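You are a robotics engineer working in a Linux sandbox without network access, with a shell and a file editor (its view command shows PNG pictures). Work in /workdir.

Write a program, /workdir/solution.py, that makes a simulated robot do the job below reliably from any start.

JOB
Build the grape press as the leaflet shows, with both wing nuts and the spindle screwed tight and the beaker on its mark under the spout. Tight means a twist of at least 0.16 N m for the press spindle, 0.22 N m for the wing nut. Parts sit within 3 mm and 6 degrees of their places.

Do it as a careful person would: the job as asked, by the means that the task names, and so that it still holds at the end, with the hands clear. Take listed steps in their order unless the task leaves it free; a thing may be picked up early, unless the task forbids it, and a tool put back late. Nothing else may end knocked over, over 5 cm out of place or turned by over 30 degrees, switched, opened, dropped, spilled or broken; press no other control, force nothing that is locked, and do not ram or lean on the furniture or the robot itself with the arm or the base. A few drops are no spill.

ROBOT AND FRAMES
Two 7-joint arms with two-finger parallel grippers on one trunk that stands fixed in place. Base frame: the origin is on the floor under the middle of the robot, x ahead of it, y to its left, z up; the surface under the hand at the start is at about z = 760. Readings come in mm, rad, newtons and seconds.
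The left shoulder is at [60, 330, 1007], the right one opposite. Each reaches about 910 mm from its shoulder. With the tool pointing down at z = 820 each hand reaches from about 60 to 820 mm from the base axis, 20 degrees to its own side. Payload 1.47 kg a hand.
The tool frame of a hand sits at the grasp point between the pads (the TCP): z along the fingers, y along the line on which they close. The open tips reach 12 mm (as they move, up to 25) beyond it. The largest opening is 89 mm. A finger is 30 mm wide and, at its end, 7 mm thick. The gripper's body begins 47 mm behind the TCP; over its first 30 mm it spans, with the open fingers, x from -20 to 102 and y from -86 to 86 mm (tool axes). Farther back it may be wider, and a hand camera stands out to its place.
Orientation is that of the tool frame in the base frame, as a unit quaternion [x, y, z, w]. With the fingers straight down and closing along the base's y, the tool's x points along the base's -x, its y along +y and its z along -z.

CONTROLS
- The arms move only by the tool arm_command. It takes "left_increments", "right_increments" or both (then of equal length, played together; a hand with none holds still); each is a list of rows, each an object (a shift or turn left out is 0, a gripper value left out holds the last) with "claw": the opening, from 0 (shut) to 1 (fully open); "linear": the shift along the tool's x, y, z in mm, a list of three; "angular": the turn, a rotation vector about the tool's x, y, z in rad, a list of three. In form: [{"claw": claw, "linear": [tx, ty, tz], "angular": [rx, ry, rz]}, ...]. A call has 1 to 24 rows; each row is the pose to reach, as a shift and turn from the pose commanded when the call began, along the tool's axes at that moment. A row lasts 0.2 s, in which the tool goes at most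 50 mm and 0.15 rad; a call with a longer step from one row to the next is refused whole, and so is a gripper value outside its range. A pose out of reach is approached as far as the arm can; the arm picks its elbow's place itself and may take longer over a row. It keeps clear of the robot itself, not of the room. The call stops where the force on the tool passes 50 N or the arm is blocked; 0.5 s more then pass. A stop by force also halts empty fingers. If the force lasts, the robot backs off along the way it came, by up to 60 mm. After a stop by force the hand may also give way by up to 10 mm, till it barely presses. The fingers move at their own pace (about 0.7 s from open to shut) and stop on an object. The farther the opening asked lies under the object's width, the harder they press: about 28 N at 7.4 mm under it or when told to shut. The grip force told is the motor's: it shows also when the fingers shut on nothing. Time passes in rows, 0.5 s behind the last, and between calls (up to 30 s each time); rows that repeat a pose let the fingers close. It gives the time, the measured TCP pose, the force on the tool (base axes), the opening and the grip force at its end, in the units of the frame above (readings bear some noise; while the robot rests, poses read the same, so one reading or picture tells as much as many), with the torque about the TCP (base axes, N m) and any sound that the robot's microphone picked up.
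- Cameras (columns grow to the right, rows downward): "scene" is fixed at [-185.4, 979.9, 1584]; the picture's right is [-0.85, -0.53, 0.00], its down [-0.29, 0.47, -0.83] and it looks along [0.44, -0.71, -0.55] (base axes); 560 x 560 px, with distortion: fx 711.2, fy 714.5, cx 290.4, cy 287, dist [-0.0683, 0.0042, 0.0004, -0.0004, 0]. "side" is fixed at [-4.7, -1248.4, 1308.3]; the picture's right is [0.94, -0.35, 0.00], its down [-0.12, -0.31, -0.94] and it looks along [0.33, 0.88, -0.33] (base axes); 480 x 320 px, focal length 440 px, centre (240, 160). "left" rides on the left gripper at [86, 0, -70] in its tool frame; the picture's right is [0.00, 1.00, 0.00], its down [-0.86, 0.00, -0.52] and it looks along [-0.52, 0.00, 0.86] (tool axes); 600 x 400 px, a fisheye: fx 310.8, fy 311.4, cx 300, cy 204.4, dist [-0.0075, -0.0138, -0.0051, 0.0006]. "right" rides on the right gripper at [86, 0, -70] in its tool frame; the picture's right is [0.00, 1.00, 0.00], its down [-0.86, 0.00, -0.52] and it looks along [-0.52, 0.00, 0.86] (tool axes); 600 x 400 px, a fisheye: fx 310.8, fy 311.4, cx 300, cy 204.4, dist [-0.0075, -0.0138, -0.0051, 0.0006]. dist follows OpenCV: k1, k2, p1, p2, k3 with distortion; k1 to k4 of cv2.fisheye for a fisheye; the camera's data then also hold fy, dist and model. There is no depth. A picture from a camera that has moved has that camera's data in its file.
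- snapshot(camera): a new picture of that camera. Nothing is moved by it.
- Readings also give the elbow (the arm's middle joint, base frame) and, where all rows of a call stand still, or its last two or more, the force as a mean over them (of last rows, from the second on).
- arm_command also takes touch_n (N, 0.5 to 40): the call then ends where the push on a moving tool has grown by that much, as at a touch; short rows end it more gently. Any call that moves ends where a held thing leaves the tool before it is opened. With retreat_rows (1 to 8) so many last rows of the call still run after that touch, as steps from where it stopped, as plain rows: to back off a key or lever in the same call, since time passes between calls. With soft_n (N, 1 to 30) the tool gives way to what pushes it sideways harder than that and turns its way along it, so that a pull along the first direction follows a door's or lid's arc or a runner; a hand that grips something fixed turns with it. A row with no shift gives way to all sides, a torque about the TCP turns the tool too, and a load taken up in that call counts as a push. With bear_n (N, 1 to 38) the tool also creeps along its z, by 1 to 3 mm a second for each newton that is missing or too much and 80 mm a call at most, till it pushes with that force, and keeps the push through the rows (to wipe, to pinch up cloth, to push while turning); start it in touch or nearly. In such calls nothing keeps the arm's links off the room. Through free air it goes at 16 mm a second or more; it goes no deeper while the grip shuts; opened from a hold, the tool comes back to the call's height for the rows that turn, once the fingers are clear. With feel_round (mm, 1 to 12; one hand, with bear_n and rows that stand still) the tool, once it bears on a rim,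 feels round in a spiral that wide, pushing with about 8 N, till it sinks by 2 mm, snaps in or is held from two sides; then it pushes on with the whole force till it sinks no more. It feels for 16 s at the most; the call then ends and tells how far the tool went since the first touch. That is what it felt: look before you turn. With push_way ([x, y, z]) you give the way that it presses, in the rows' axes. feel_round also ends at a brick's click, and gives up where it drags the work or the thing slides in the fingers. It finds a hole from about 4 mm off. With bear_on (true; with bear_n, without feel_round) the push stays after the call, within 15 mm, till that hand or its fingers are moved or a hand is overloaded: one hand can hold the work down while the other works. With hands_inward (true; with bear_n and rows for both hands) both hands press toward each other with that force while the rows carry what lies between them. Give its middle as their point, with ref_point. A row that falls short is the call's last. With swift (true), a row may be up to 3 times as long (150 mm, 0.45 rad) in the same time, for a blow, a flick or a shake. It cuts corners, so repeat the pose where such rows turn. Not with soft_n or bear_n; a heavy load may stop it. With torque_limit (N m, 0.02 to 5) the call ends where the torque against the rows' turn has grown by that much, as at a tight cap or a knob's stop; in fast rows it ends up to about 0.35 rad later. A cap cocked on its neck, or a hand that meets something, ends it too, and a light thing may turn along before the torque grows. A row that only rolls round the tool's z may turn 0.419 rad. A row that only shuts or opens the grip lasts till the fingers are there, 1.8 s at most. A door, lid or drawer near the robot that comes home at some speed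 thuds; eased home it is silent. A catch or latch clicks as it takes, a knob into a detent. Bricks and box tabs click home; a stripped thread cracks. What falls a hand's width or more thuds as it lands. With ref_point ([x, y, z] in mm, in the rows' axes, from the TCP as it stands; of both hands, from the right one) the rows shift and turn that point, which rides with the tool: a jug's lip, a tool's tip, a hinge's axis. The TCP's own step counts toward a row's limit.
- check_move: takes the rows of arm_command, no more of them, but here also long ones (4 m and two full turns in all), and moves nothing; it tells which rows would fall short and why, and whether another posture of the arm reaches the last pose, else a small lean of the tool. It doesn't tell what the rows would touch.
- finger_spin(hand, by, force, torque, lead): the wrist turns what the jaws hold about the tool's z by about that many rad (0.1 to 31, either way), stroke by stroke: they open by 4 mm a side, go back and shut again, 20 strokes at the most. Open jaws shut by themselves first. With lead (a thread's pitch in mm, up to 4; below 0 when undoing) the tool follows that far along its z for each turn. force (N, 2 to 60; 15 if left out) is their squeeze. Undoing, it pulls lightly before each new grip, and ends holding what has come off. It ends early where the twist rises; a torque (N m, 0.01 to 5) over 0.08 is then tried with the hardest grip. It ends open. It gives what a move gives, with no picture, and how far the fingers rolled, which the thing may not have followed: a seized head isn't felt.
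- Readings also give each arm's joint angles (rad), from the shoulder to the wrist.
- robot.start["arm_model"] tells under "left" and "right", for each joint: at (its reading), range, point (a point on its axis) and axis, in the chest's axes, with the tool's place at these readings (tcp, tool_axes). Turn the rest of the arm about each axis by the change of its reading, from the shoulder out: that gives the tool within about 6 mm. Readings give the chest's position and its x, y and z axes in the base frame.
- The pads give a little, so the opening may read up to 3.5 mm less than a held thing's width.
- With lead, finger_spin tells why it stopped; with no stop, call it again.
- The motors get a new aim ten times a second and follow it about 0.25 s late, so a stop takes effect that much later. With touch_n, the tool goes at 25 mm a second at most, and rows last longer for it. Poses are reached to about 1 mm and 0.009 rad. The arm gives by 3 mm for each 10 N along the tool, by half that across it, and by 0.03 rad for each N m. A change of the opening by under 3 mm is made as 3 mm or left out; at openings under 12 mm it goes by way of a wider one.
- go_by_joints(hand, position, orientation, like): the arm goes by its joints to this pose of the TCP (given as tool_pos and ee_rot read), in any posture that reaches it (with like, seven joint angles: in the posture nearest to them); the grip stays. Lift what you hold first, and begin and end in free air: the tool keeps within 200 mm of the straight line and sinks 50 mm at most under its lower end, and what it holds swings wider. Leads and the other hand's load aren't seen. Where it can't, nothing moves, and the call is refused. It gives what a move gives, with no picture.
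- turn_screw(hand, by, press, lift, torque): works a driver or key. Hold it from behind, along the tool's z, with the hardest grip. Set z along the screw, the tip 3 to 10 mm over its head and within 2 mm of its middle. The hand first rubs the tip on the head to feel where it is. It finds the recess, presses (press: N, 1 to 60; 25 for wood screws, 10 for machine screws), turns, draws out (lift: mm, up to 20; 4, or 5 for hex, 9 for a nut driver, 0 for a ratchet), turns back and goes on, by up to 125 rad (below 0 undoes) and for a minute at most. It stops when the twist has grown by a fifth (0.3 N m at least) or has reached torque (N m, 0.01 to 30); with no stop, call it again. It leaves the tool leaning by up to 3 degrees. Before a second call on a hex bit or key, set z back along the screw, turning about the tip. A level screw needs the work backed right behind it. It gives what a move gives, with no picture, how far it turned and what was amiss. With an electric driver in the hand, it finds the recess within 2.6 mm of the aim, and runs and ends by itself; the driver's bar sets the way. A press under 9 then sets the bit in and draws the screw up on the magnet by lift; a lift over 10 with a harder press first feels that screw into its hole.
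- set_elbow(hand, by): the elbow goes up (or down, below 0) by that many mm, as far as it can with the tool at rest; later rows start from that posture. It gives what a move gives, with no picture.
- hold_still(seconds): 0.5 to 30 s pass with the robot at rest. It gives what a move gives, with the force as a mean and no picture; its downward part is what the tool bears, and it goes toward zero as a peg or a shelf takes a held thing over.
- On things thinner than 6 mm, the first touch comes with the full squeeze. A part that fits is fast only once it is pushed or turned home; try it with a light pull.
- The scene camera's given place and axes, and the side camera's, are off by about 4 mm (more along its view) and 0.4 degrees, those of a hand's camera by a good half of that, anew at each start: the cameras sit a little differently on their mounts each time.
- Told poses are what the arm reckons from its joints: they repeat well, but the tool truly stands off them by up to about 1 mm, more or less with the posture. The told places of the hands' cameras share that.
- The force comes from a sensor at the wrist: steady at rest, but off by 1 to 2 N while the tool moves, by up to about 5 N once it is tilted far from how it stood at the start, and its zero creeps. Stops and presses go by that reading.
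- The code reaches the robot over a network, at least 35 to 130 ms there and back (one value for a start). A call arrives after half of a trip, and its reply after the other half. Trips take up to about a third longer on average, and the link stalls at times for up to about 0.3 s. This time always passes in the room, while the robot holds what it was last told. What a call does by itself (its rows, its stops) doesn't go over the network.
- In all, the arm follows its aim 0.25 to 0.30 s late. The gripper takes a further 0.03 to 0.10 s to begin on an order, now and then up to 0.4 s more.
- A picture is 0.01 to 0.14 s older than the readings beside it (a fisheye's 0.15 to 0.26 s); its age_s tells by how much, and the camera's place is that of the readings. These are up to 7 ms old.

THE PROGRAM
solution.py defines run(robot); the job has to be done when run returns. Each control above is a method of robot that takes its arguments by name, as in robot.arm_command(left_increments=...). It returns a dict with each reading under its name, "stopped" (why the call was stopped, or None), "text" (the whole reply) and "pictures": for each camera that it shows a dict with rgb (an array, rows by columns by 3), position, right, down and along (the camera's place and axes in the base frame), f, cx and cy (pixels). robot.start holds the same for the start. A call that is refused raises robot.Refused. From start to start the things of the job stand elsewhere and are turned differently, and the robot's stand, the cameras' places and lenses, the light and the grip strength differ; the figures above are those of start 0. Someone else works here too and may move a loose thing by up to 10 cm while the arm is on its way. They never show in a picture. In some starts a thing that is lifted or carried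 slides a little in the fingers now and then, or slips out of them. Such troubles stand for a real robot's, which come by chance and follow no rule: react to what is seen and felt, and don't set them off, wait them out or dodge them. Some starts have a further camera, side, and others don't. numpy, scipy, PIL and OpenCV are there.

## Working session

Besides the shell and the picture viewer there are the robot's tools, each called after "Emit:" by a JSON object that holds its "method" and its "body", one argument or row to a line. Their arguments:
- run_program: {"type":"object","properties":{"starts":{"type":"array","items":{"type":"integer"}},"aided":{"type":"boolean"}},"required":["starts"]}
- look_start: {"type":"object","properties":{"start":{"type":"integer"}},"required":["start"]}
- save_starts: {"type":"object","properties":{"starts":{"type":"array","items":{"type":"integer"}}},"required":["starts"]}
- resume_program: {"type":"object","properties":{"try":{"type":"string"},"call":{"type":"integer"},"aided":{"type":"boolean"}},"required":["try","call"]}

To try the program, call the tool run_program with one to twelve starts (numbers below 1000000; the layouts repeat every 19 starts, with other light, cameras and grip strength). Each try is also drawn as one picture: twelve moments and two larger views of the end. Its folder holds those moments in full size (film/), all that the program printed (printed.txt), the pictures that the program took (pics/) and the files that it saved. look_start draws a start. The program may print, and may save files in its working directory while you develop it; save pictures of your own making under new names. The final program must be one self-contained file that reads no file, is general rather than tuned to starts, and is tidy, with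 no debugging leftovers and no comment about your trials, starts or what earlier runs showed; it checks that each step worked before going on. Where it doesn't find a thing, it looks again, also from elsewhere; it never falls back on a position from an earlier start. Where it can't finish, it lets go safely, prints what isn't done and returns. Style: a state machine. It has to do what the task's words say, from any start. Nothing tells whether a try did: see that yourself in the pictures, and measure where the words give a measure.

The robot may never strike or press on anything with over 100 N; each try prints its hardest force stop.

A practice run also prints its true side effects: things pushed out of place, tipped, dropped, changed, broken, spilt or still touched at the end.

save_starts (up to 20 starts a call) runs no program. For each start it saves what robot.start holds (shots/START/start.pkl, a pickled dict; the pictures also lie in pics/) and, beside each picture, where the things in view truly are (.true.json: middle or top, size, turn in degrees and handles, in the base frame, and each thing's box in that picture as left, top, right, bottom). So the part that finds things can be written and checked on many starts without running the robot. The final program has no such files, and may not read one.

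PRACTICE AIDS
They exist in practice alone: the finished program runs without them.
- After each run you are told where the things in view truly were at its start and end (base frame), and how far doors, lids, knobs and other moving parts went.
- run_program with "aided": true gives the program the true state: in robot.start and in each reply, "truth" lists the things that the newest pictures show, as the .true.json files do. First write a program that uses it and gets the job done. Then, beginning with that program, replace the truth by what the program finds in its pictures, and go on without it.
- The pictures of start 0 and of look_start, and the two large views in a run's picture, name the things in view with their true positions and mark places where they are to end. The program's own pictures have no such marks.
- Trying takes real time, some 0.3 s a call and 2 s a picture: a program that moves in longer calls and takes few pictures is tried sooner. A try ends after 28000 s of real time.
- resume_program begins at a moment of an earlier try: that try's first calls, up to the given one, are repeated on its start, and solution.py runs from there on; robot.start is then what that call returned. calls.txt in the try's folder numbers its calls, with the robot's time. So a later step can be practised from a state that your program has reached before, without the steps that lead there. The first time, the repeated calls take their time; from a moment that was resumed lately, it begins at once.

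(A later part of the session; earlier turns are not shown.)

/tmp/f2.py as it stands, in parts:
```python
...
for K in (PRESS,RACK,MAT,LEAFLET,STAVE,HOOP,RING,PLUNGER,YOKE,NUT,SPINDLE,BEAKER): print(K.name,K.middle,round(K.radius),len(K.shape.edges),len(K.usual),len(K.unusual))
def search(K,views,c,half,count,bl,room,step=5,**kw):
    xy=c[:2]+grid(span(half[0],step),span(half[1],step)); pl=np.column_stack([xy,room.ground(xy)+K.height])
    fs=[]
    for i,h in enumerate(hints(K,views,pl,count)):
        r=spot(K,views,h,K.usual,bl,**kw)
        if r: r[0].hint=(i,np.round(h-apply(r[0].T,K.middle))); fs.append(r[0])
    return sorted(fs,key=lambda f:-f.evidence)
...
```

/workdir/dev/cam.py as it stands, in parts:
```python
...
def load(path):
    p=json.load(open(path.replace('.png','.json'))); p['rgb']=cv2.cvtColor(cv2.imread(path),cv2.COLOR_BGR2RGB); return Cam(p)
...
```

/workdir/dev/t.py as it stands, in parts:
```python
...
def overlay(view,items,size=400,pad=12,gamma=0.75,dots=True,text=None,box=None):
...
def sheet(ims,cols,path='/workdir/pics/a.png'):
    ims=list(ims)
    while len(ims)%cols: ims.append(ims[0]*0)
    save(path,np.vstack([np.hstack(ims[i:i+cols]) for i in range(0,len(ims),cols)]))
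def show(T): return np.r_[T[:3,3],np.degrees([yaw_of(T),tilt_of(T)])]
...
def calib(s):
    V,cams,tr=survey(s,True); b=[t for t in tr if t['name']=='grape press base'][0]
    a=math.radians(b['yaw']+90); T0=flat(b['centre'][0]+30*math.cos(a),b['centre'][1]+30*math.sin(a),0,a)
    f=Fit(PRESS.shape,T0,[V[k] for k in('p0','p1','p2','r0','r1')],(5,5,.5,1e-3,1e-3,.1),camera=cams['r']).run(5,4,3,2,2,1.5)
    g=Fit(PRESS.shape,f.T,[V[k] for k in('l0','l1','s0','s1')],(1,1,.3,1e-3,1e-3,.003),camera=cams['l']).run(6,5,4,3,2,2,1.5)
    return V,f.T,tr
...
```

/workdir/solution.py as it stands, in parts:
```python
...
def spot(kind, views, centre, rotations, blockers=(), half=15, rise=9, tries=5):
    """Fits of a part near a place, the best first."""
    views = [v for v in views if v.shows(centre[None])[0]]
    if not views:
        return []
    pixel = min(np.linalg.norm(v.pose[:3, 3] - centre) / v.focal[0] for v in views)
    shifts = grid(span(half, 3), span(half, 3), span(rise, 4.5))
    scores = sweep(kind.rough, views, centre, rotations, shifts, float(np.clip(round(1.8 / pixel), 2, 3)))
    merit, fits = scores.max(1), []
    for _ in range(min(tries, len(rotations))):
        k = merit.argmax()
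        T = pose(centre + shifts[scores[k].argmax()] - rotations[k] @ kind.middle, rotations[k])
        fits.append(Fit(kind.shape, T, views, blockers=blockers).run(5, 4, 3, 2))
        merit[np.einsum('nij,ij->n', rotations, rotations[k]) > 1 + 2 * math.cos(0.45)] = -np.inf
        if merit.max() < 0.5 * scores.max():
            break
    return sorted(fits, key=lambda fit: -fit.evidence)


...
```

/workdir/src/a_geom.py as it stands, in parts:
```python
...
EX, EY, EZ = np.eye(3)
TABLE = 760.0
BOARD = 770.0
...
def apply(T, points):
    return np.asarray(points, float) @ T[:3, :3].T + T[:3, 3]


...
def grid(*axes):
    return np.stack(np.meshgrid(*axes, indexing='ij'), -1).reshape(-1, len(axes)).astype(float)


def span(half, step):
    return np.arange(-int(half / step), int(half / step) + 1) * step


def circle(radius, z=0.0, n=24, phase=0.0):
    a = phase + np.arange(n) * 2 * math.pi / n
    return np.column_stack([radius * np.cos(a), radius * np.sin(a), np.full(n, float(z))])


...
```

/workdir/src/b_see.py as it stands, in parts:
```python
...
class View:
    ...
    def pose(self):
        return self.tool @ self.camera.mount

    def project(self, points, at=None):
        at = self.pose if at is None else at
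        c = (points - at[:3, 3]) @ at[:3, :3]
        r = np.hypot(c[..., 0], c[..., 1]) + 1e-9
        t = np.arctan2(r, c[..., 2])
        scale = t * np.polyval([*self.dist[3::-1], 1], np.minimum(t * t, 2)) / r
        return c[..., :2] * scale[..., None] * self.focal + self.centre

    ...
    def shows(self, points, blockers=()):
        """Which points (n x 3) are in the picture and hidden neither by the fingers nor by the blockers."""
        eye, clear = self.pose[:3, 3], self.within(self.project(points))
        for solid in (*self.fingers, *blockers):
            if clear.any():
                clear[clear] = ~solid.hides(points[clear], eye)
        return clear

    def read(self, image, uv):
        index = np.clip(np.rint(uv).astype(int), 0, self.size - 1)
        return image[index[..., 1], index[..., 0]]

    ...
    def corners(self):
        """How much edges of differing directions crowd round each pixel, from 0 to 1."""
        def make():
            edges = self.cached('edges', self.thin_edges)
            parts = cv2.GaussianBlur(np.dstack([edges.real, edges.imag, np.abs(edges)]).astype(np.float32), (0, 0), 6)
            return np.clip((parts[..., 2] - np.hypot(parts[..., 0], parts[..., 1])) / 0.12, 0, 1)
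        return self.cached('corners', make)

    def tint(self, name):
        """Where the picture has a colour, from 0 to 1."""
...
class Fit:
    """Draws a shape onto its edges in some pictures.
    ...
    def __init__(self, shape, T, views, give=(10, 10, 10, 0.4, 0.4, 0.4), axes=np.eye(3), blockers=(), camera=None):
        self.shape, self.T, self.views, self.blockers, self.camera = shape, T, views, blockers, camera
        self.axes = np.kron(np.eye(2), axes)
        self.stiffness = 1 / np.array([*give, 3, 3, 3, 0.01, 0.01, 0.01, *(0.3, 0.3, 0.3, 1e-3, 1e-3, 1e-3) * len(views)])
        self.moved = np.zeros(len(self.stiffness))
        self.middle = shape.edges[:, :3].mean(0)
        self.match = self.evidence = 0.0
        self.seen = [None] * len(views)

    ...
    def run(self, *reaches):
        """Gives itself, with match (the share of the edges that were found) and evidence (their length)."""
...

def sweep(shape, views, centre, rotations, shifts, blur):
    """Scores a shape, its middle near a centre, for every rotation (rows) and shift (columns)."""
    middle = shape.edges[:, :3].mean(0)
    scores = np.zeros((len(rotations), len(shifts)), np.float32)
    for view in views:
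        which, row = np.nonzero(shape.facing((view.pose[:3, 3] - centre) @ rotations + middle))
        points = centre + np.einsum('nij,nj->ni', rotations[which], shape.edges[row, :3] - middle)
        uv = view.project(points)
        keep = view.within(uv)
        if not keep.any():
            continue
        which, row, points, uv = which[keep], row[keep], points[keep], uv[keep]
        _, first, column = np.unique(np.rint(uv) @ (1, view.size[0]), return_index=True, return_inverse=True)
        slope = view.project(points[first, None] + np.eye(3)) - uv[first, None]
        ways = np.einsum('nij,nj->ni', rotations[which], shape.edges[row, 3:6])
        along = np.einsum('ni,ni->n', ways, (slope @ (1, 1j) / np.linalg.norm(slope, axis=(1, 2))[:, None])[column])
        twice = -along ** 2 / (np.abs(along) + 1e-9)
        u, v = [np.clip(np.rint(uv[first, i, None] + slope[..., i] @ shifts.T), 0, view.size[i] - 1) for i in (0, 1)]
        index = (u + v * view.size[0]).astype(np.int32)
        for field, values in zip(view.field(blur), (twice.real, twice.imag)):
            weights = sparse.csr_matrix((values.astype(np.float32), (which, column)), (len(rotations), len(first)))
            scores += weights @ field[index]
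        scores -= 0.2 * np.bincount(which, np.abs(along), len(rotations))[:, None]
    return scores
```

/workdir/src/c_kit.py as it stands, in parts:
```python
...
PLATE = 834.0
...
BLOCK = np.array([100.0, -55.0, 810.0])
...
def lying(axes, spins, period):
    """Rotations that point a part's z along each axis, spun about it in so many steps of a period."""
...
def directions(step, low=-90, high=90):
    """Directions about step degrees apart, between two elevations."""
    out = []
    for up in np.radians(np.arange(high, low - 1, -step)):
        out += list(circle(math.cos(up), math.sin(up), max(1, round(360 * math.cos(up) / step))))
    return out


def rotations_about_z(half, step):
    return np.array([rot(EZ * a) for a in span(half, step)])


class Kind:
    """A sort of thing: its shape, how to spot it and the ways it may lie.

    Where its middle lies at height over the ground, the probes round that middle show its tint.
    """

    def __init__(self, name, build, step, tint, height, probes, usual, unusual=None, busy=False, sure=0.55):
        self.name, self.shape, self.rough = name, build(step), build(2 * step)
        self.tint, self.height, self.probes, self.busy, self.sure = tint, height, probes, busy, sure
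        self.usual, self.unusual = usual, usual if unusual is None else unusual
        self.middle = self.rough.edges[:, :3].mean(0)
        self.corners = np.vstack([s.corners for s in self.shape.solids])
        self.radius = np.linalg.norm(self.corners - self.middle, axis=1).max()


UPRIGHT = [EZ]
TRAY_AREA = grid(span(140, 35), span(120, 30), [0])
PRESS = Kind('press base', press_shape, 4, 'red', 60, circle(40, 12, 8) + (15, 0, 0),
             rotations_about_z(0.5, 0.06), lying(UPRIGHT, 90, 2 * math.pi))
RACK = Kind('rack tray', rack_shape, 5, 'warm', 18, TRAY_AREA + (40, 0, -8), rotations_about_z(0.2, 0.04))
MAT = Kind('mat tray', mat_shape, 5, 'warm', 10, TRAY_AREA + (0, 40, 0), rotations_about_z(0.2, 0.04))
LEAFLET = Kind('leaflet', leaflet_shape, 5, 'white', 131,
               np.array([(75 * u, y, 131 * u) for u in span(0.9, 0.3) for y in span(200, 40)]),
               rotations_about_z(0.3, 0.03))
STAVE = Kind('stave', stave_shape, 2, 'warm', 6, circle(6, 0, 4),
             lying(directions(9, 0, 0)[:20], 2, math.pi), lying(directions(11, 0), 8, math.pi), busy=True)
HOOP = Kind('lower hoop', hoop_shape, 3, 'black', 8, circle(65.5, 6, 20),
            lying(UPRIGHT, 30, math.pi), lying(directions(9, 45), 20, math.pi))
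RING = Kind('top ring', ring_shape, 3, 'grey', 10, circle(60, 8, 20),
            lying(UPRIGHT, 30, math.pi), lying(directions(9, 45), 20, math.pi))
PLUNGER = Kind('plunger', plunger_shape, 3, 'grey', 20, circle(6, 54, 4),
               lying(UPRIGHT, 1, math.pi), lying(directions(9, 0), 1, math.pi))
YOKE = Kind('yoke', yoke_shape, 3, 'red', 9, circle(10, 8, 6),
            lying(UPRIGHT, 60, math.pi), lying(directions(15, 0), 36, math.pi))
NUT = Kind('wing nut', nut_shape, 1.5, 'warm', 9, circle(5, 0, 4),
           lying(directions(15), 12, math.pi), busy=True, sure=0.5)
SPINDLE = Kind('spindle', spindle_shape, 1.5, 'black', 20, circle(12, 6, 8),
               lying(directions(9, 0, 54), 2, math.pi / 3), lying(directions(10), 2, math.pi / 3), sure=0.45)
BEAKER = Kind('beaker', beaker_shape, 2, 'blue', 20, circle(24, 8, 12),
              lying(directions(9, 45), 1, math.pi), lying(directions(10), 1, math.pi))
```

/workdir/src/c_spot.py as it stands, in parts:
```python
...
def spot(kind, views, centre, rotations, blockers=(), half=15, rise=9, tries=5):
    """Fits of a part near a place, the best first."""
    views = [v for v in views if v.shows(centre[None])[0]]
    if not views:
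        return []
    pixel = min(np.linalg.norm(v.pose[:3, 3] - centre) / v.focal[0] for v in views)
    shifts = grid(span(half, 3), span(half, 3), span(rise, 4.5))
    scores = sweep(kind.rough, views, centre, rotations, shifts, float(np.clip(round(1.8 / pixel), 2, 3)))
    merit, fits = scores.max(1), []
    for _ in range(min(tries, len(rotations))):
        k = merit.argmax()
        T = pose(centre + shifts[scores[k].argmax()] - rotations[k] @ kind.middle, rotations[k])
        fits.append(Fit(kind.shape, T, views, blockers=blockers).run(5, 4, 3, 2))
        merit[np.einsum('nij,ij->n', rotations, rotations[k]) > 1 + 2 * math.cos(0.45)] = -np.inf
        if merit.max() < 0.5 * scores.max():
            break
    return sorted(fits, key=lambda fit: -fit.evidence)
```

```bash
cd /workdir && python3 - <<'EOF'
s=open('src/c_kit.py').read()
i=s.index('class Kind:')
s=s[:i]+'''class Kind:
    """A sort of thing: its shape, how to spot it and the ways it may lie.

    Where its middle lies at height over the ground, the probes round that middle show its tint.
    """

    def __init__(self, name, build, step, middle, height, tint, probes, usual, unusual=None, busy=False, sure=0.55):
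        self.name, self.shape, self.rough = name, build(step), build(2 * step)
        self.middle, self.height = np.array(middle, float), height
        self.tint, self.probes, self.busy, self.sure = tint, probes, busy, sure
        self.usual, self.unusual = usual, usual if unusual is None else unusual
        self.corners = np.vstack([s.corners for s in self.shape.solids])
        self.radius = np.linalg.norm(self.corners - self.middle, axis=1).max()


UPRIGHT = [EZ]
TRAY_AREA = grid(span(140, 35), span(120, 30), [0])
PRESS = Kind('press base', press_shape, 4, (0, 0, PLATE), PLATE - TABLE, 'red', circle(35, 0, 8),
             rotations_about_z(0.5, 0.06), lying(UPRIGHT, 90, 2 * math.pi))
RACK = Kind('rack tray', rack_shape, 5, (0, 0, BOARD), 10, 'warm', TRAY_AREA, rotations_about_z(0.2, 0.04))
MAT = Kind('mat tray', mat_shape, 5, (0, 0, BOARD), 10, 'warm', TRAY_AREA, rotations_about_z(0.2, 0.04))
LEAFLET = Kind('leaflet', leaflet_shape, 5, (75.5, 0, 891), 131, 'white',
               np.array([(75 * u, y, 131 * u) for u in span(0.9, 0.3) for y in span(200, 40)]),
               rotations_about_z(0.3, 0.03))
STAVE = Kind('stave', stave_shape, 2, (0, 0, 38), 6, 'warm', circle(6, 0, 4),
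             lying(directions(9, 0, 0)[:20], 2, math.pi), lying(directions(11, 0), 8, math.pi), busy=True)
HOOP = Kind('lower hoop', hoop_shape, 3, (0, 0, 8), 8, 'black', circle(65.5, 6, 20),
            lying(UPRIGHT, 30, math.pi), lying(directions(9, 45), 20, math.pi))
RING = Kind('top ring', ring_shape, 3, (0, 0, 10), 10, 'grey', circle(60, 8, 20),
            lying(UPRIGHT, 30, math.pi), lying(directions(9, 45), 20, math.pi))
PLUNGER = Kind('plunger', plunger_shape, 3, (0, 0, 45), 45, 'grey', circle(6, 29, 4),
               lying(UPRIGHT, 1, math.pi), lying(directions(9, 0), 1, math.pi))
YOKE = Kind('yoke', yoke_shape, 3, (0, 0, 9), 9, 'red', circle(10, 8, 6),
            lying(UPRIGHT, 60, math.pi), lying(directions(15, 0), 36, math.pi))
NUT = Kind('wing nut', nut_shape, 1.5, (0, 0, 9), 9, 'warm', circle(5, 0, 4),
           lying(directions(15), 12, math.pi), busy=True, sure=0.5)
SPINDLE = Kind('spindle', spindle_shape, 1.5, (0, 0, 4), 23, 'black', circle(9, 4, 8),
               lying(directions(9, 0, 54), 2, math.pi / 3), lying(directions(10), 2, math.pi / 3), sure=0.45)
BEAKER = Kind('beaker', beaker_shape, 2, (0, 0, 18), 20, 'blue', circle(24, 8, 12),
              lying(directions(9, 45), 1, math.pi), lying(directions(10), 1, math.pi))
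'''
open('src/c_kit.py','w').write(s)
s=open('src/b_see.py').read()
s=s.replace("def sweep(shape, views,","def sweep(shape, middle, views,").replace("    middle = shape.edges[:, :3].mean(0)\n    scores","    scores")
open('src/b_see.py','w').write(s)
s=open('src/c_spot.py').read()
s=s.replace("sweep(kind.rough, views","sweep(kind.rough, kind.middle, views")
open('src/c_spot.py','w').write(s)
EOF
sed -i 's/def search(K,views,c,half,/def search(K,views,c,hh,/; s/span(half\[0\],step),span(half\[1\],step)/span(hh[0],step),span(hh[1],step)/; /^for K in (PRESS/d' /tmp/f2.py; OPENBLAS_NUM_THREADS=1 python3 /tmp/f2.py
```

```text
0 rack 0.71 | mat  0.43 | yoke e1.0 0.90/0.59 h2:14 0.6s | lunger e346.0 0.22/0.19 h2:24 0.1s | pindle e- 0.75/0.33 h0:3 1.1s | p ring e1.0 0.95/0.26 h0:2 0.4s | r hoop e1.0 0.80/0.15 h2:2 0.4s | beaker e1.0 0.74/0.49 h0:5 0.3s
1 rack 0.69 | mat  0.77 | yoke e34.0 0.57/0.52 h2:12 0.7s | lunger e2.0 0.89/0.27 h2:3 0.1s | pindle e- 0.67/0.40 h0:6 1.4s | p ring e1.0 0.94/0.24 h0:3 0.3s | r hoop e3.0 0.69/0.19 h0:5 0.3s | beaker e1.0 0.60/0.13 h0:2 0.3s
2 rack 0.74 | mat  0.50 | yoke e189.0 0.69/0.57 h4:16 0.7s | lunger e1.0 0.83/0.21 h1:3 0.1s | pindle e- 0.67/0.41 h1:10 1.0s | p ring e3.0 0.95/0.27 h0:3 0.4s | r hoop e2.0 0.71/0.20 h0:2 0.4s | beaker e5.0 0.80/0.42 h3:9 0.4s
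3 rack 0.69 | mat  0.75 | yoke e2.0 0.82/0.53 h0:20 0.7s | lunger e389.0 0.12/0.18 h0:15 0.1s | pindle e- 0.60/0.29 h1:5 1.1s | p ring e2.0 0.92/0.24 h0:2 0.4s | r hoop e2.0 0.73/0.15 h0:2 0.3s | beaker e6.0 0.74/0.42 h3:16 0.4s
4 rack 0.74 | mat  0.73 | yoke e40.0 0.58/0.54 h1:6 0.7s | lunger e0.0 0.79/0.12 h2:3 0.1s | pindle e- 0.84/0.37 h3:12 1.7s | p ring e2.0 0.95/0.23 h0:3 0.4s | r hoop e3.0 0.67/0.22 h0:7 0.4s | beaker e2.0 0.73/0.39 h0:6 0.5s
5 rack 0.70 | mat  0.80 | yoke e1.0 0.78/0.50 h1:1 0.6s | lunger e3.0 0.83/0.13 h0:2 0.1s | pindle e- 0.62/0.38 h0:11 2.0s | p ring e0.0 0.94/0.24 h0:3 0.4s | r hoop e1.0 0.87/0.13 h0:2 0.4s | beaker e2.0 0.73/0.41 h0:3 0.4s
6 rack 0.69 | mat  0.81 | yoke e8.0 0.62/0.50 h4:16 0.7s | lunger e2.0 0.86/0.27 h4:2 0.1s | pindle e- 0.69/0.35 h0:8 1.4s | p ring e2.0 0.93/0.24 h0:3 0.3s | r hoop e1.0 0.78/0.14 h0:2 0.4s | beaker e1.0 0.69/0.29 h4:15 0.4s
7 rack 0.71 | mat  0.75 | yoke e2.0 0.84/0.48 h0:19 0.5s | lunger e361.0 0.17/0.20 h0:11 0.1s | pindle e- 0.67/0.42 h0:7 1.4s | p ring e2.0 0.95/0.26 h0:2 0.3s | r hoop e2.0 0.77/0.17 h0:2 0.4s | beaker e2.0 0.71/0.40 h1:19 0.4s
8 rack 0.72 | mat  0.78 | yoke e11.0 0.59/0.62 h2:14 0.6s | lunger e133.0 0.11/0.10 h4:15 0.1s | pindle e- 0.67/0.28 h0:14 1.6s | p ring e1.0 0.90/0.23 h0:3 0.5s | r hoop e2.0 0.79/0.16 h0:2 0.4s | beaker e1.0 0.63/0.37 h0:5 0.4s
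9 rack 0.69 | mat  0.49 | yoke e1.0 0.88/0.58 h2:1 0.6s | lunger e405.0 0.13/0.18 h0:16 0.1s | pindle e- 0.63/0.29 h0:8 0.9s | p ring e1.0 0.95/0.29 h0:3 0.4s | r hoop e1.0 0.77/0.19 h0:2 0.4s | beaker e1.0 0.69/0.42 h0:2 0.4s
10 rack 0.71 | mat  0.81 | yoke e1.0 0.93/0.60 h3:20 0.8s | lunger e176.0 0.15/0.16 h4:18 0.1s | pindle e- 0.68/0.43 h0:4 1.5s | p ring e1.0 0.95/0.31 h0:2 0.4s | r hoop e1.0 0.86/0.21 h0:2 0.4s | beaker e2.0 0.68/0.00 h0:2 0.1s
11 rack 0.71 | mat  0.85 | yoke e1.0 0.81/0.55 h2:17 0.7s | lunger e1.0 0.76/0.14 h4:2 0.1s | pindle e- 0.76/0.32 h0:2 1.7s | p ring e1.0 0.95/0.26 h0:3 0.4s | r hoop e3.0 0.65/0.16 h0:9 0.3s | beaker e3.0 0.70/0.46 h4:17 0.4s
12 rack 0.72 | mat  0.81 | yoke e11.0 0.64/0.48 h1:14 0.8s | lunger e2.0 0.81/0.16 h3:3 0.1s | pindle e- 0.65/0.34 h1:18 1.2s | p ring e1.0 0.92/0.27 h0:3 0.4s | r hoop e2.0 0.80/0.16 h0:2 0.3s | beaker e2.0 0.68/0.37 h4:25 0.4s
13 rack 0.72 | mat  0.77 | yoke e209.0 0.63/0.64 h4:26 0.9s | lunger e341.0 0.18/0.11 h1:26 0.1s | pindle e- 0.75/0.33 h0:10 1.1s | p ring e2.0 0.91/0.25 h0:3 0.3s | r hoop e2.0 0.79/0.15 h1:2 0.4s | beaker e2.0 0.59/0.45 h0:5 0.4s
14 rack 0.68 | mat  0.76 | yoke e11.0 0.63/0.63 h1:13 0.7s | lunger e384.0 0.15/0.15 h1:12 0.1s | pindle e- 0.34/0.33 h2:18 0.8s | p ring e0.0 0.93/0.22 h0:3 0.4s | r hoop e4.0 0.69/0.16 h1:9 0.4s | beaker e3.0 0.63/0.38 h0:8 0.4s
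15 rack 0.71 | mat  0.80 | yoke e2.0 0.89/0.48 h1:20 0.8s | lunger e1.0 0.87/0.13 h0:4 0.1s | pindle e- 0.63/0.32 h0:7 1.9s | p ring e2.0 0.93/0.27 h0:2 0.3s | r hoop e1.0 0.83/0.16 h0:2 0.4s | beaker e2.0 0.63/0.39 h0:6 0.4s
16 rack 0.72 | mat  0.84 | yoke e1.0 0.80/0.60 h0:20 0.7s | lunger e342.0 0.21/0.16 h0:21 0.1s | pindle e- 0.39/0.38 h3:11 0.9s | p ring e2.0 0.93/0.30 h0:3 0.4s | r hoop e2.0 0.81/0.19 h1:2 0.4s | beaker e2.0 0.59/0.44 h0:2 0.4s
17 rack 0.54 | mat  0.76 | yoke e9.0 0.69/0.62 h4:16 0.7s | lunger e2.0 0.75/0.19 h0:3 0.1s | pindle e- 0.75/0.37 h2:19 1.5s | p ring e1.0 0.93/0.27 h0:3 0.4s | r hoop e1.0 0.64/0.14 h0:11 0.4s | beaker e1.0 0.62/0.42 h0:5 0.4s
18 rack 0.73 | mat  0.79 | yoke e9.0 0.66/0.58 h1:16 0.7s | lunger e1.0 0.82/0.14 h0:3 0.1s | pindle e- 0.71/0.47 h0:3 1.1s | p ring e2.0 0.95/0.28 h0:3 0.4s | r hoop e1.0 0.88/0.18 h0:2 0.4s | beaker e1.0 0.70/0.34 h0:6 0.4s
```

```bash
cd /workdir && python3 - <<'EOF'
s=open('src/c_kit.py').read()
i=s.index('class Kind:')
s=s[:i]+'''def streaks(length, z):
    """Level rows of probes in many directions."""
    return np.array([np.outer(span(length, length / 4), way) + EZ * z for way in circle(1, 0, 36)[:18]])


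class Kind:
    """A sort of thing: its shape, how to spot it and the ways it may lie.

    Where its middle lies at height over the ground, one set of probes round that middle shows
    its tint and the halo doesn't.
    """

    def __init__(self, name, build, step, middle, height, tint, probes, halo, usual, unusual=None,
                 busy=False, sure=0.55, level=False):
        self.name, self.shape, self.rough = name, build(step), build(2 * step)
        self.middle, self.height = np.array(middle, float), height
        self.tint, self.probes, self.halo = tint, probes.reshape(-1, *probes.shape[-2:]), halo
        self.usual, self.unusual = usual, usual if unusual is None else unusual
        self.busy, self.sure, self.level = busy, sure, level
        self.corners = np.vstack([s.corners for s in self.shape.solids])
        self.radius = np.linalg.norm(self.corners - self.middle, axis=1).max()


UPRIGHT = [EZ]
TRAY_AREA, TRAY_HALO = grid(span(140, 35), span(120, 30), [0]), circle(1, 0, 4) * (175, 150, 0)
PRESS = Kind('press base', press_shape, 4, (0, 0, PLATE), PLATE - TABLE, 'red', circle(35, 0, 8), circle(110, 0, 8),
             rotations_about_z(0.5, 0.06), lying(UPRIGHT, 90, 2 * math.pi), level=True)
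RACK = Kind('rack tray', rack_shape, 5, (0, 0, BOARD), 10, 'warm', TRAY_AREA, TRAY_HALO,
            rotations_about_z(0.2, 0.04), level=True)
MAT = Kind('mat tray', mat_shape, 5, (0, 0, BOARD), 10, 'warm', TRAY_AREA, TRAY_HALO,
           rotations_about_z(0.2, 0.04), level=True)
LEAFLET = Kind('leaflet', leaflet_shape, 5, (75.5, 0, 891), 131, 'white',
               np.array([(75 * u, y, 131 * u) for u in span(0.9, 0.3) for y in span(200, 40)]),
               np.array([(-85, -100, -131), (-85, 100, -131), (-40, -230, -70), (-40, 230, -70)]),
               rotations_about_z(0.3, 0.03), level=True)
STAVE = Kind('stave', stave_shape, 2, (0, 0, 38), 6, 'warm', streaks(30, 3), circle(50, 0, 8),
             lying(directions(9, 0, 0)[:20], 2, math.pi), lying(directions(11, 0), 8, math.pi), busy=True)
HOOP = Kind('lower hoop', hoop_shape, 3, (0, 0, 8), 8, 'black', circle(65.5, 6, 20), circle(40, 0, 8),
            lying(UPRIGHT, 30, math.pi), lying(directions(9, 45), 20, math.pi))
RING = Kind('top ring', ring_shape, 3, (0, 0, 10), 10, 'grey', circle(60, 8, 20), circle(35, 0, 8),
            lying(UPRIGHT, 30, math.pi), lying(directions(9, 45), 20, math.pi))
PLUNGER = Kind('plunger', plunger_shape, 3, (0, 0, 45), 45, 'grey', circle(6, 29, 4), circle(26, 29, 8),
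               lying(UPRIGHT, 1, math.pi), lying(directions(9, 0), 1, math.pi))
YOKE = Kind('yoke', yoke_shape, 3, (0, 0, 9), 9, 'red', streaks(112, 8), circle(135, 0, 8),
            lying(UPRIGHT, 60, math.pi), lying(directions(15, 0), 36, math.pi), sure=0.68)
NUT = Kind('wing nut', nut_shape, 1.5, (0, 0, 9), 9, 'warm', circle(5, 0, 4), circle(32, 0, 8),
           lying(directions(15), 12, math.pi), busy=True, sure=0.5)
SPINDLE = Kind('spindle', spindle_shape, 1.5, (0, 0, 4), 23, 'black', circle(9, 4, 8), circle(45, 0, 8),
               lying(directions(9, 0, 54), 2, math.pi / 3), lying(directions(10), 2, math.pi / 3), sure=0.5)
BEAKER = Kind('beaker', beaker_shape, 2, (0, 0, 18), 20, 'blue', circle(22, 8, 12), circle(45, 0, 8),
              lying(directions(9, 45), 1, math.pi), lying(directions(10), 1, math.pi), sure=0.52)
'''
open('src/c_kit.py','w').write(s)
EOF
cat > src/c_spot.py <<'EOF'


def hints(kind, views, places, count, blockers=()):
    """The places whose colour and clutter speak most for a thing of this kind."""
    total, seen = np.zeros((len(places), len(kind.probes))), np.zeros(len(places))
    for view in views:
        image = view.tint(kind.tint) * view.corners() if kind.busy else view.tint(kind.tint)
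        shown = view.shows(places, blockers)
        inside = view.read(image, view.project(places[shown, None, None] + kind.probes)).mean(2)
        outside = view.read(image, view.project(places[shown, None] + kind.halo)).mean(1, keepdims=True)
        total[shown] += np.sqrt(inside) * (1 - 0.7 * outside)
        seen += shown
    merit, best = total.max(1) / (seen + 0.5), []
    while len(best) < count and merit.max() > 0.1:
        best.append(places[merit.argmax()])
        merit[np.linalg.norm(places - best[-1], axis=1) < max(20, 0.25 * kind.radius)] = 0
    return best


def spot(kind, views, centre, rotations, blockers=(), half=15, rise=9, tries=3):
    """Fits of a thing near a place, the best first."""
    views = [v for v in views if v.shows(centre[None])[0]]
    if not views:
        return []
    pixel = min(np.linalg.norm(v.pose[:3, 3] - centre) / v.focal[0] for v in views)
    shifts = grid(span(half, 3), span(half, 3), span(0 if kind.level else rise, 4.5))
    blur = float(np.clip(round(1.8 / pixel), 2, 3))
    scores = sweep(kind.rough, kind.middle, views, centre, rotations, shifts, blur)
    merit, fits = scores.max(1), []
    give = (10, 10, 0.1, 1e-4, 1e-4, 0.2) if kind.level else (10, 10, 10, 0.4, 0.4, 0.4)
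    for _ in range(min(tries, len(rotations))):
        k = merit.argmax()
        T = pose(centre + shifts[scores[k].argmax()] - rotations[k] @ kind.middle, rotations[k])
        fits.append(Fit(kind.shape, T, views, give, blockers=blockers).run(5, 4, 3, 2))
        merit[np.einsum('nij,ij->n', rotations, rotations[k]) > 1 + 2 * math.cos(0.45)] = -np.inf
        if merit.max() < 0.5 * scores.max():
            break
    return sorted(fits, key=lambda fit: -fit.evidence)
EOF
sed -i 's/hints(K,views,pl,count)/hints(K,views,pl,count,bl)/; s/f=Fit(K.shape,flat.*run(4,3,2); res/res/' /tmp/f2.py; OPENBLAS_NUM_THREADS=1 python3 /tmp/f2.py
```

```text
0 rack 0.71 | mat  0.79 | yoke e1.0 0.88/0.57 h0:10 0.9s | lunger e2.0 0.82/0.28 h0:4 0.1s | pindle e- 0.75/0.36 h0:13 1.7s | p ring e1.0 0.95/0.26 h0:2 0.4s | r hoop e1.0 0.80/0.13 h0:2 0.5s | beaker e1.0 0.75/0.43 h1:5 0.4s
1 rack 0.69 | mat  0.77 | yoke e1.0 0.86/0.57 h0:10 0.9s | lunger e2.0 0.89/0.19 h0:2 0.1s | pindle e- 0.67/0.30 h3:19 2.1s | p ring e1.0 0.94/0.22 h0:3 0.4s | r hoop e2.0 0.84/0.18 h0:2 0.4s | beaker e1.0 0.61/0.40 h0:4 0.4s
2 rack 0.74 | mat  0.78 | yoke e0.0 0.80/0.68 h0:5 0.8s | lunger e1.0 0.83/0.31 h0:4 0.1s | pindle e- 0.68/0.30 h0:5 1.5s | p ring e3.0 0.95/0.27 h0:3 0.4s | r hoop e2.0 0.70/0.17 h0:2 0.4s | beaker e5.0 0.79/0.44 h0:3 0.5s
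3 rack 0.69 | mat  0.75 | yoke e1.0 0.83/0.52 h0:5 0.9s | lunger e2.0 0.76/0.16 h0:2 0.1s | pindle e- 0.61/0.30 h1:15 1.4s | p ring e2.0 0.92/0.20 h0:2 0.4s | r hoop e2.0 0.73/0.14 h0:2 0.4s | beaker e6.0 0.74/0.41 h3:16 0.5s
4 rack 0.74 | mat  0.73 | yoke e0.0 0.89/0.59 h0:5 0.9s | lunger e0.0 0.80/0.25 h0:2 0.1s | pindle e- 0.84/0.00 h4:18 1.9s | p ring e2.0 0.95/0.19 h0:3 0.4s | r hoop e3.0 0.57/0.21 h0:9 0.4s | beaker e2.0 0.73/0.40 h0:5 0.5s
5 rack 0.70 | mat  0.80 | yoke e1.0 0.75/0.60 h0:6 0.9s | lunger e3.0 0.83/0.25 h0:3 0.1s | pindle e- 0.62/0.32 h0:11 2.0s | p ring e0.0 0.94/0.25 h0:3 0.4s | r hoop e1.0 0.87/0.13 h0:2 0.4s | beaker e2.0 0.73/0.42 h0:2 0.5s
6 rack 0.69 | mat  0.80 | yoke e1.0 0.84/0.59 h0:10 0.8s | lunger e2.0 0.87/0.29 h0:5 0.1s | pindle e- 0.69/0.40 h1:13 1.3s | p ring e2.0 0.93/0.19 h0:3 0.3s | r hoop e1.0 0.78/0.13 h0:2 0.4s | beaker e1.0 0.69/0.40 h4:16 0.5s
7 rack 0.71 | mat  0.75 | yoke e1.0 0.87/0.53 h0:10 0.9s | lunger e1.0 0.85/0.21 h0:4 0.1s | pindle e- 0.66/0.39 h2:13 2.0s | p ring e2.0 0.95/0.23 h0:3 0.3s | r hoop e2.0 0.77/0.17 h0:2 0.4s | beaker e2.0 0.70/0.33 h0:1 0.4s
8 rack 0.72 | mat  0.78 | yoke e1.0 0.88/0.69 h0:10 0.8s | lunger e2.0 0.81/0.24 h0:4 0.1s | pindle e- 0.67/0.00 h0:15 1.7s | p ring e1.0 0.90/0.20 h0:7 0.4s | r hoop e1.0 0.74/0.15 h0:2 0.4s | beaker e1.0 0.64/0.38 h0:1 0.4s
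9 rack 0.69 | mat  0.74 | yoke e2.0 0.91/0.58 h0:5 0.8s | lunger e2.0 0.83/0.27 h0:3 0.1s | pindle e- 0.63/0.34 h0:3 1.2s | p ring e1.0 0.95/0.27 h0:3 0.4s | r hoop e2.0 0.73/0.33 h0:4 0.5s | beaker e1.0 0.70/0.40 h0:4 0.4s
10 rack 0.71 | mat  0.81 | yoke e1.0 0.92/0.65 h0:10 0.8s | lunger e3.0 0.83/0.22 h0:3 0.1s | pindle e- 0.68/0.43 h0:3 1.5s | p ring e1.0 0.95/0.25 h0:2 0.3s | r hoop e1.0 0.86/0.18 h0:2 0.4s | beaker e1.0 0.71/0.40 h0:2 0.3s
11 rack 0.71 | mat  0.85 | yoke e1.0 0.81/0.60 h0:5 0.8s | lunger e1.0 0.76/0.19 h0:5 0.1s | pindle e- 0.77/0.00 h1:19 1.9s | p ring e1.0 0.95/0.24 h0:3 0.4s | r hoop e4.0 0.65/0.24 h0:10 0.4s | beaker e2.0 0.70/0.45 h3:17 0.4s
12 rack 0.72 | mat  0.81 | yoke e1.0 0.89/0.59 h0:5 0.8s | lunger e2.0 0.80/0.30 h0:3 0.1s | pindle e- 0.64/0.00 h1:13 1.4s | p ring e1.0 0.92/0.24 h0:3 0.3s | r hoop e2.0 0.80/0.20 h0:2 0.4s | beaker e2.0 0.69/0.38 h0:1 0.4s
13 rack 0.72 | mat  0.77 | yoke e1.0 0.86/0.70 h0:9 0.8s | lunger e1.0 0.81/0.26 h0:6 0.1s | pindle e- 0.75/0.42 h2:15 1.8s | p ring e2.0 0.91/0.26 h0:3 0.4s | r hoop e2.0 0.78/0.13 h0:2 0.5s | beaker e2.0 0.59/0.45 h3:16 0.5s
14 rack 0.68 | mat  0.76 | yoke e2.0 0.84/0.54 h0:5 0.9s | lunger e3.0 0.86/0.31 h1:6 0.1s | pindle e- 0.35/0.32 h1:8 0.8s | p ring e0.0 0.93/0.22 h0:3 0.4s | r hoop e1.0 0.85/0.12 h0:2 0.4s | beaker e3.0 0.62/0.37 h0:7 0.5s
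15 rack 0.71 | mat  0.79 | yoke e1.0 0.82/0.58 h0:10 0.9s | lunger e1.0 0.86/0.19 h0:5 0.1s | pindle e- 0.63/0.34 h0:7 2.0s | p ring e2.0 0.93/0.25 h0:2 0.4s | r hoop e1.0 0.70/0.16 h0:3 0.4s | beaker e2.0 0.64/0.39 h2:19 0.5s
16 rack 0.72 | mat  0.84 | yoke e1.0 0.79/0.62 h0:6 0.9s | lunger e1.0 0.88/0.20 h0:3 0.1s | pindle e- 0.67/0.38 h0:3 1.5s | p ring e2.0 0.93/0.29 h0:3 0.4s | r hoop e2.0 0.80/0.19 h0:2 0.4s | beaker e3.0 0.59/0.43 h4:23 0.4s
17 rack 0.72 | mat  0.76 | yoke e1.0 0.84/0.57 h0:5 0.9s | lunger e2.0 0.77/0.17 h0:4 0.1s | pindle e- 0.74/0.37 h1:15 1.8s | p ring e1.0 0.93/0.19 h0:3 0.4s | r hoop e1.0 0.63/0.19 h0:10 0.4s | beaker e1.0 0.60/0.41 h4:19 0.4s
18 rack 0.73 | mat  0.79 | yoke e1.0 0.83/0.69 h0:5 1.0s | lunger e1.0 0.84/0.19 h0:3 0.1s | pindle e- 0.71/0.47 h2:18 2.0s | p ring e2.0 0.95/0.27 h0:3 0.5s | r hoop e1.0 0.88/0.19 h0:2 0.5s | beaker e1.0 0.71/0.39 h0:6 0.5s
```

```bash
cd /workdir && cat > /tmp/f3.py <<'EOF'
exec(open('/workdir/dev/t.py').read())
RES=pickle.load(open('/tmp/res.pkl','rb')); ims=[]
for s,K,keys in ((14,SPINDLE,('l0','l1','s0','s1')),(4,SPINDLE,('l0','s1')),(1,SPINDLE,('l0','s1')),(4,HOOP,('r0','r1')),(17,HOOP,('r0','r1')),(16,BEAKER,('r0','r1')),(3,BEAKER,('r0','r1'))):
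    V,P,tr=calib(s); T=RES[s][K.name]; print(s,K.name,show(T))
    for k in keys:
        v=V[k]; c=v.project(apply(T,K.middle)) if s!=14 else v.project(apply(RES[s]['rack tray'],BLOCK)); h=100 if K is HOOP or s==14 else 50
        box=(*(c-h),*(c+h)); a=overlay(v,[(K.shape,T)],size=220,box=box,text=f'{s} {k}',dots=K is HOOP)
        rgb=v.rgb; v.rgb=np.dstack([(255*v.tint(K.tint)).astype(np.uint8)]*3); b=overlay(v,[],size=220,box=box); v.rgb=rgb
        ims+= [a,b]
sheet(ims,8)
EOF
OPENBLAS_NUM_THREADS=1 python3 /tmp/f3.py
```

```text
14 spindle [191.32 302.68 776.17 -92.1   51.63]
4 spindle [ 527.63    5.25  792.69 -178.32   58.41]
1 spindle [547.01  60.48 795.8  -71.48  90.08]
4 lower hoop [ 319.77 -419.22  760.45   91.98    6.97]
17 lower hoop [ 458.54 -352.29  759.73   71.79    3.21]
16 beaker [ 497.87 -467.06  763.     -2.12    5.05]
3 beaker [ 480.27 -555.66  765.26  -12.28   26.75]
```

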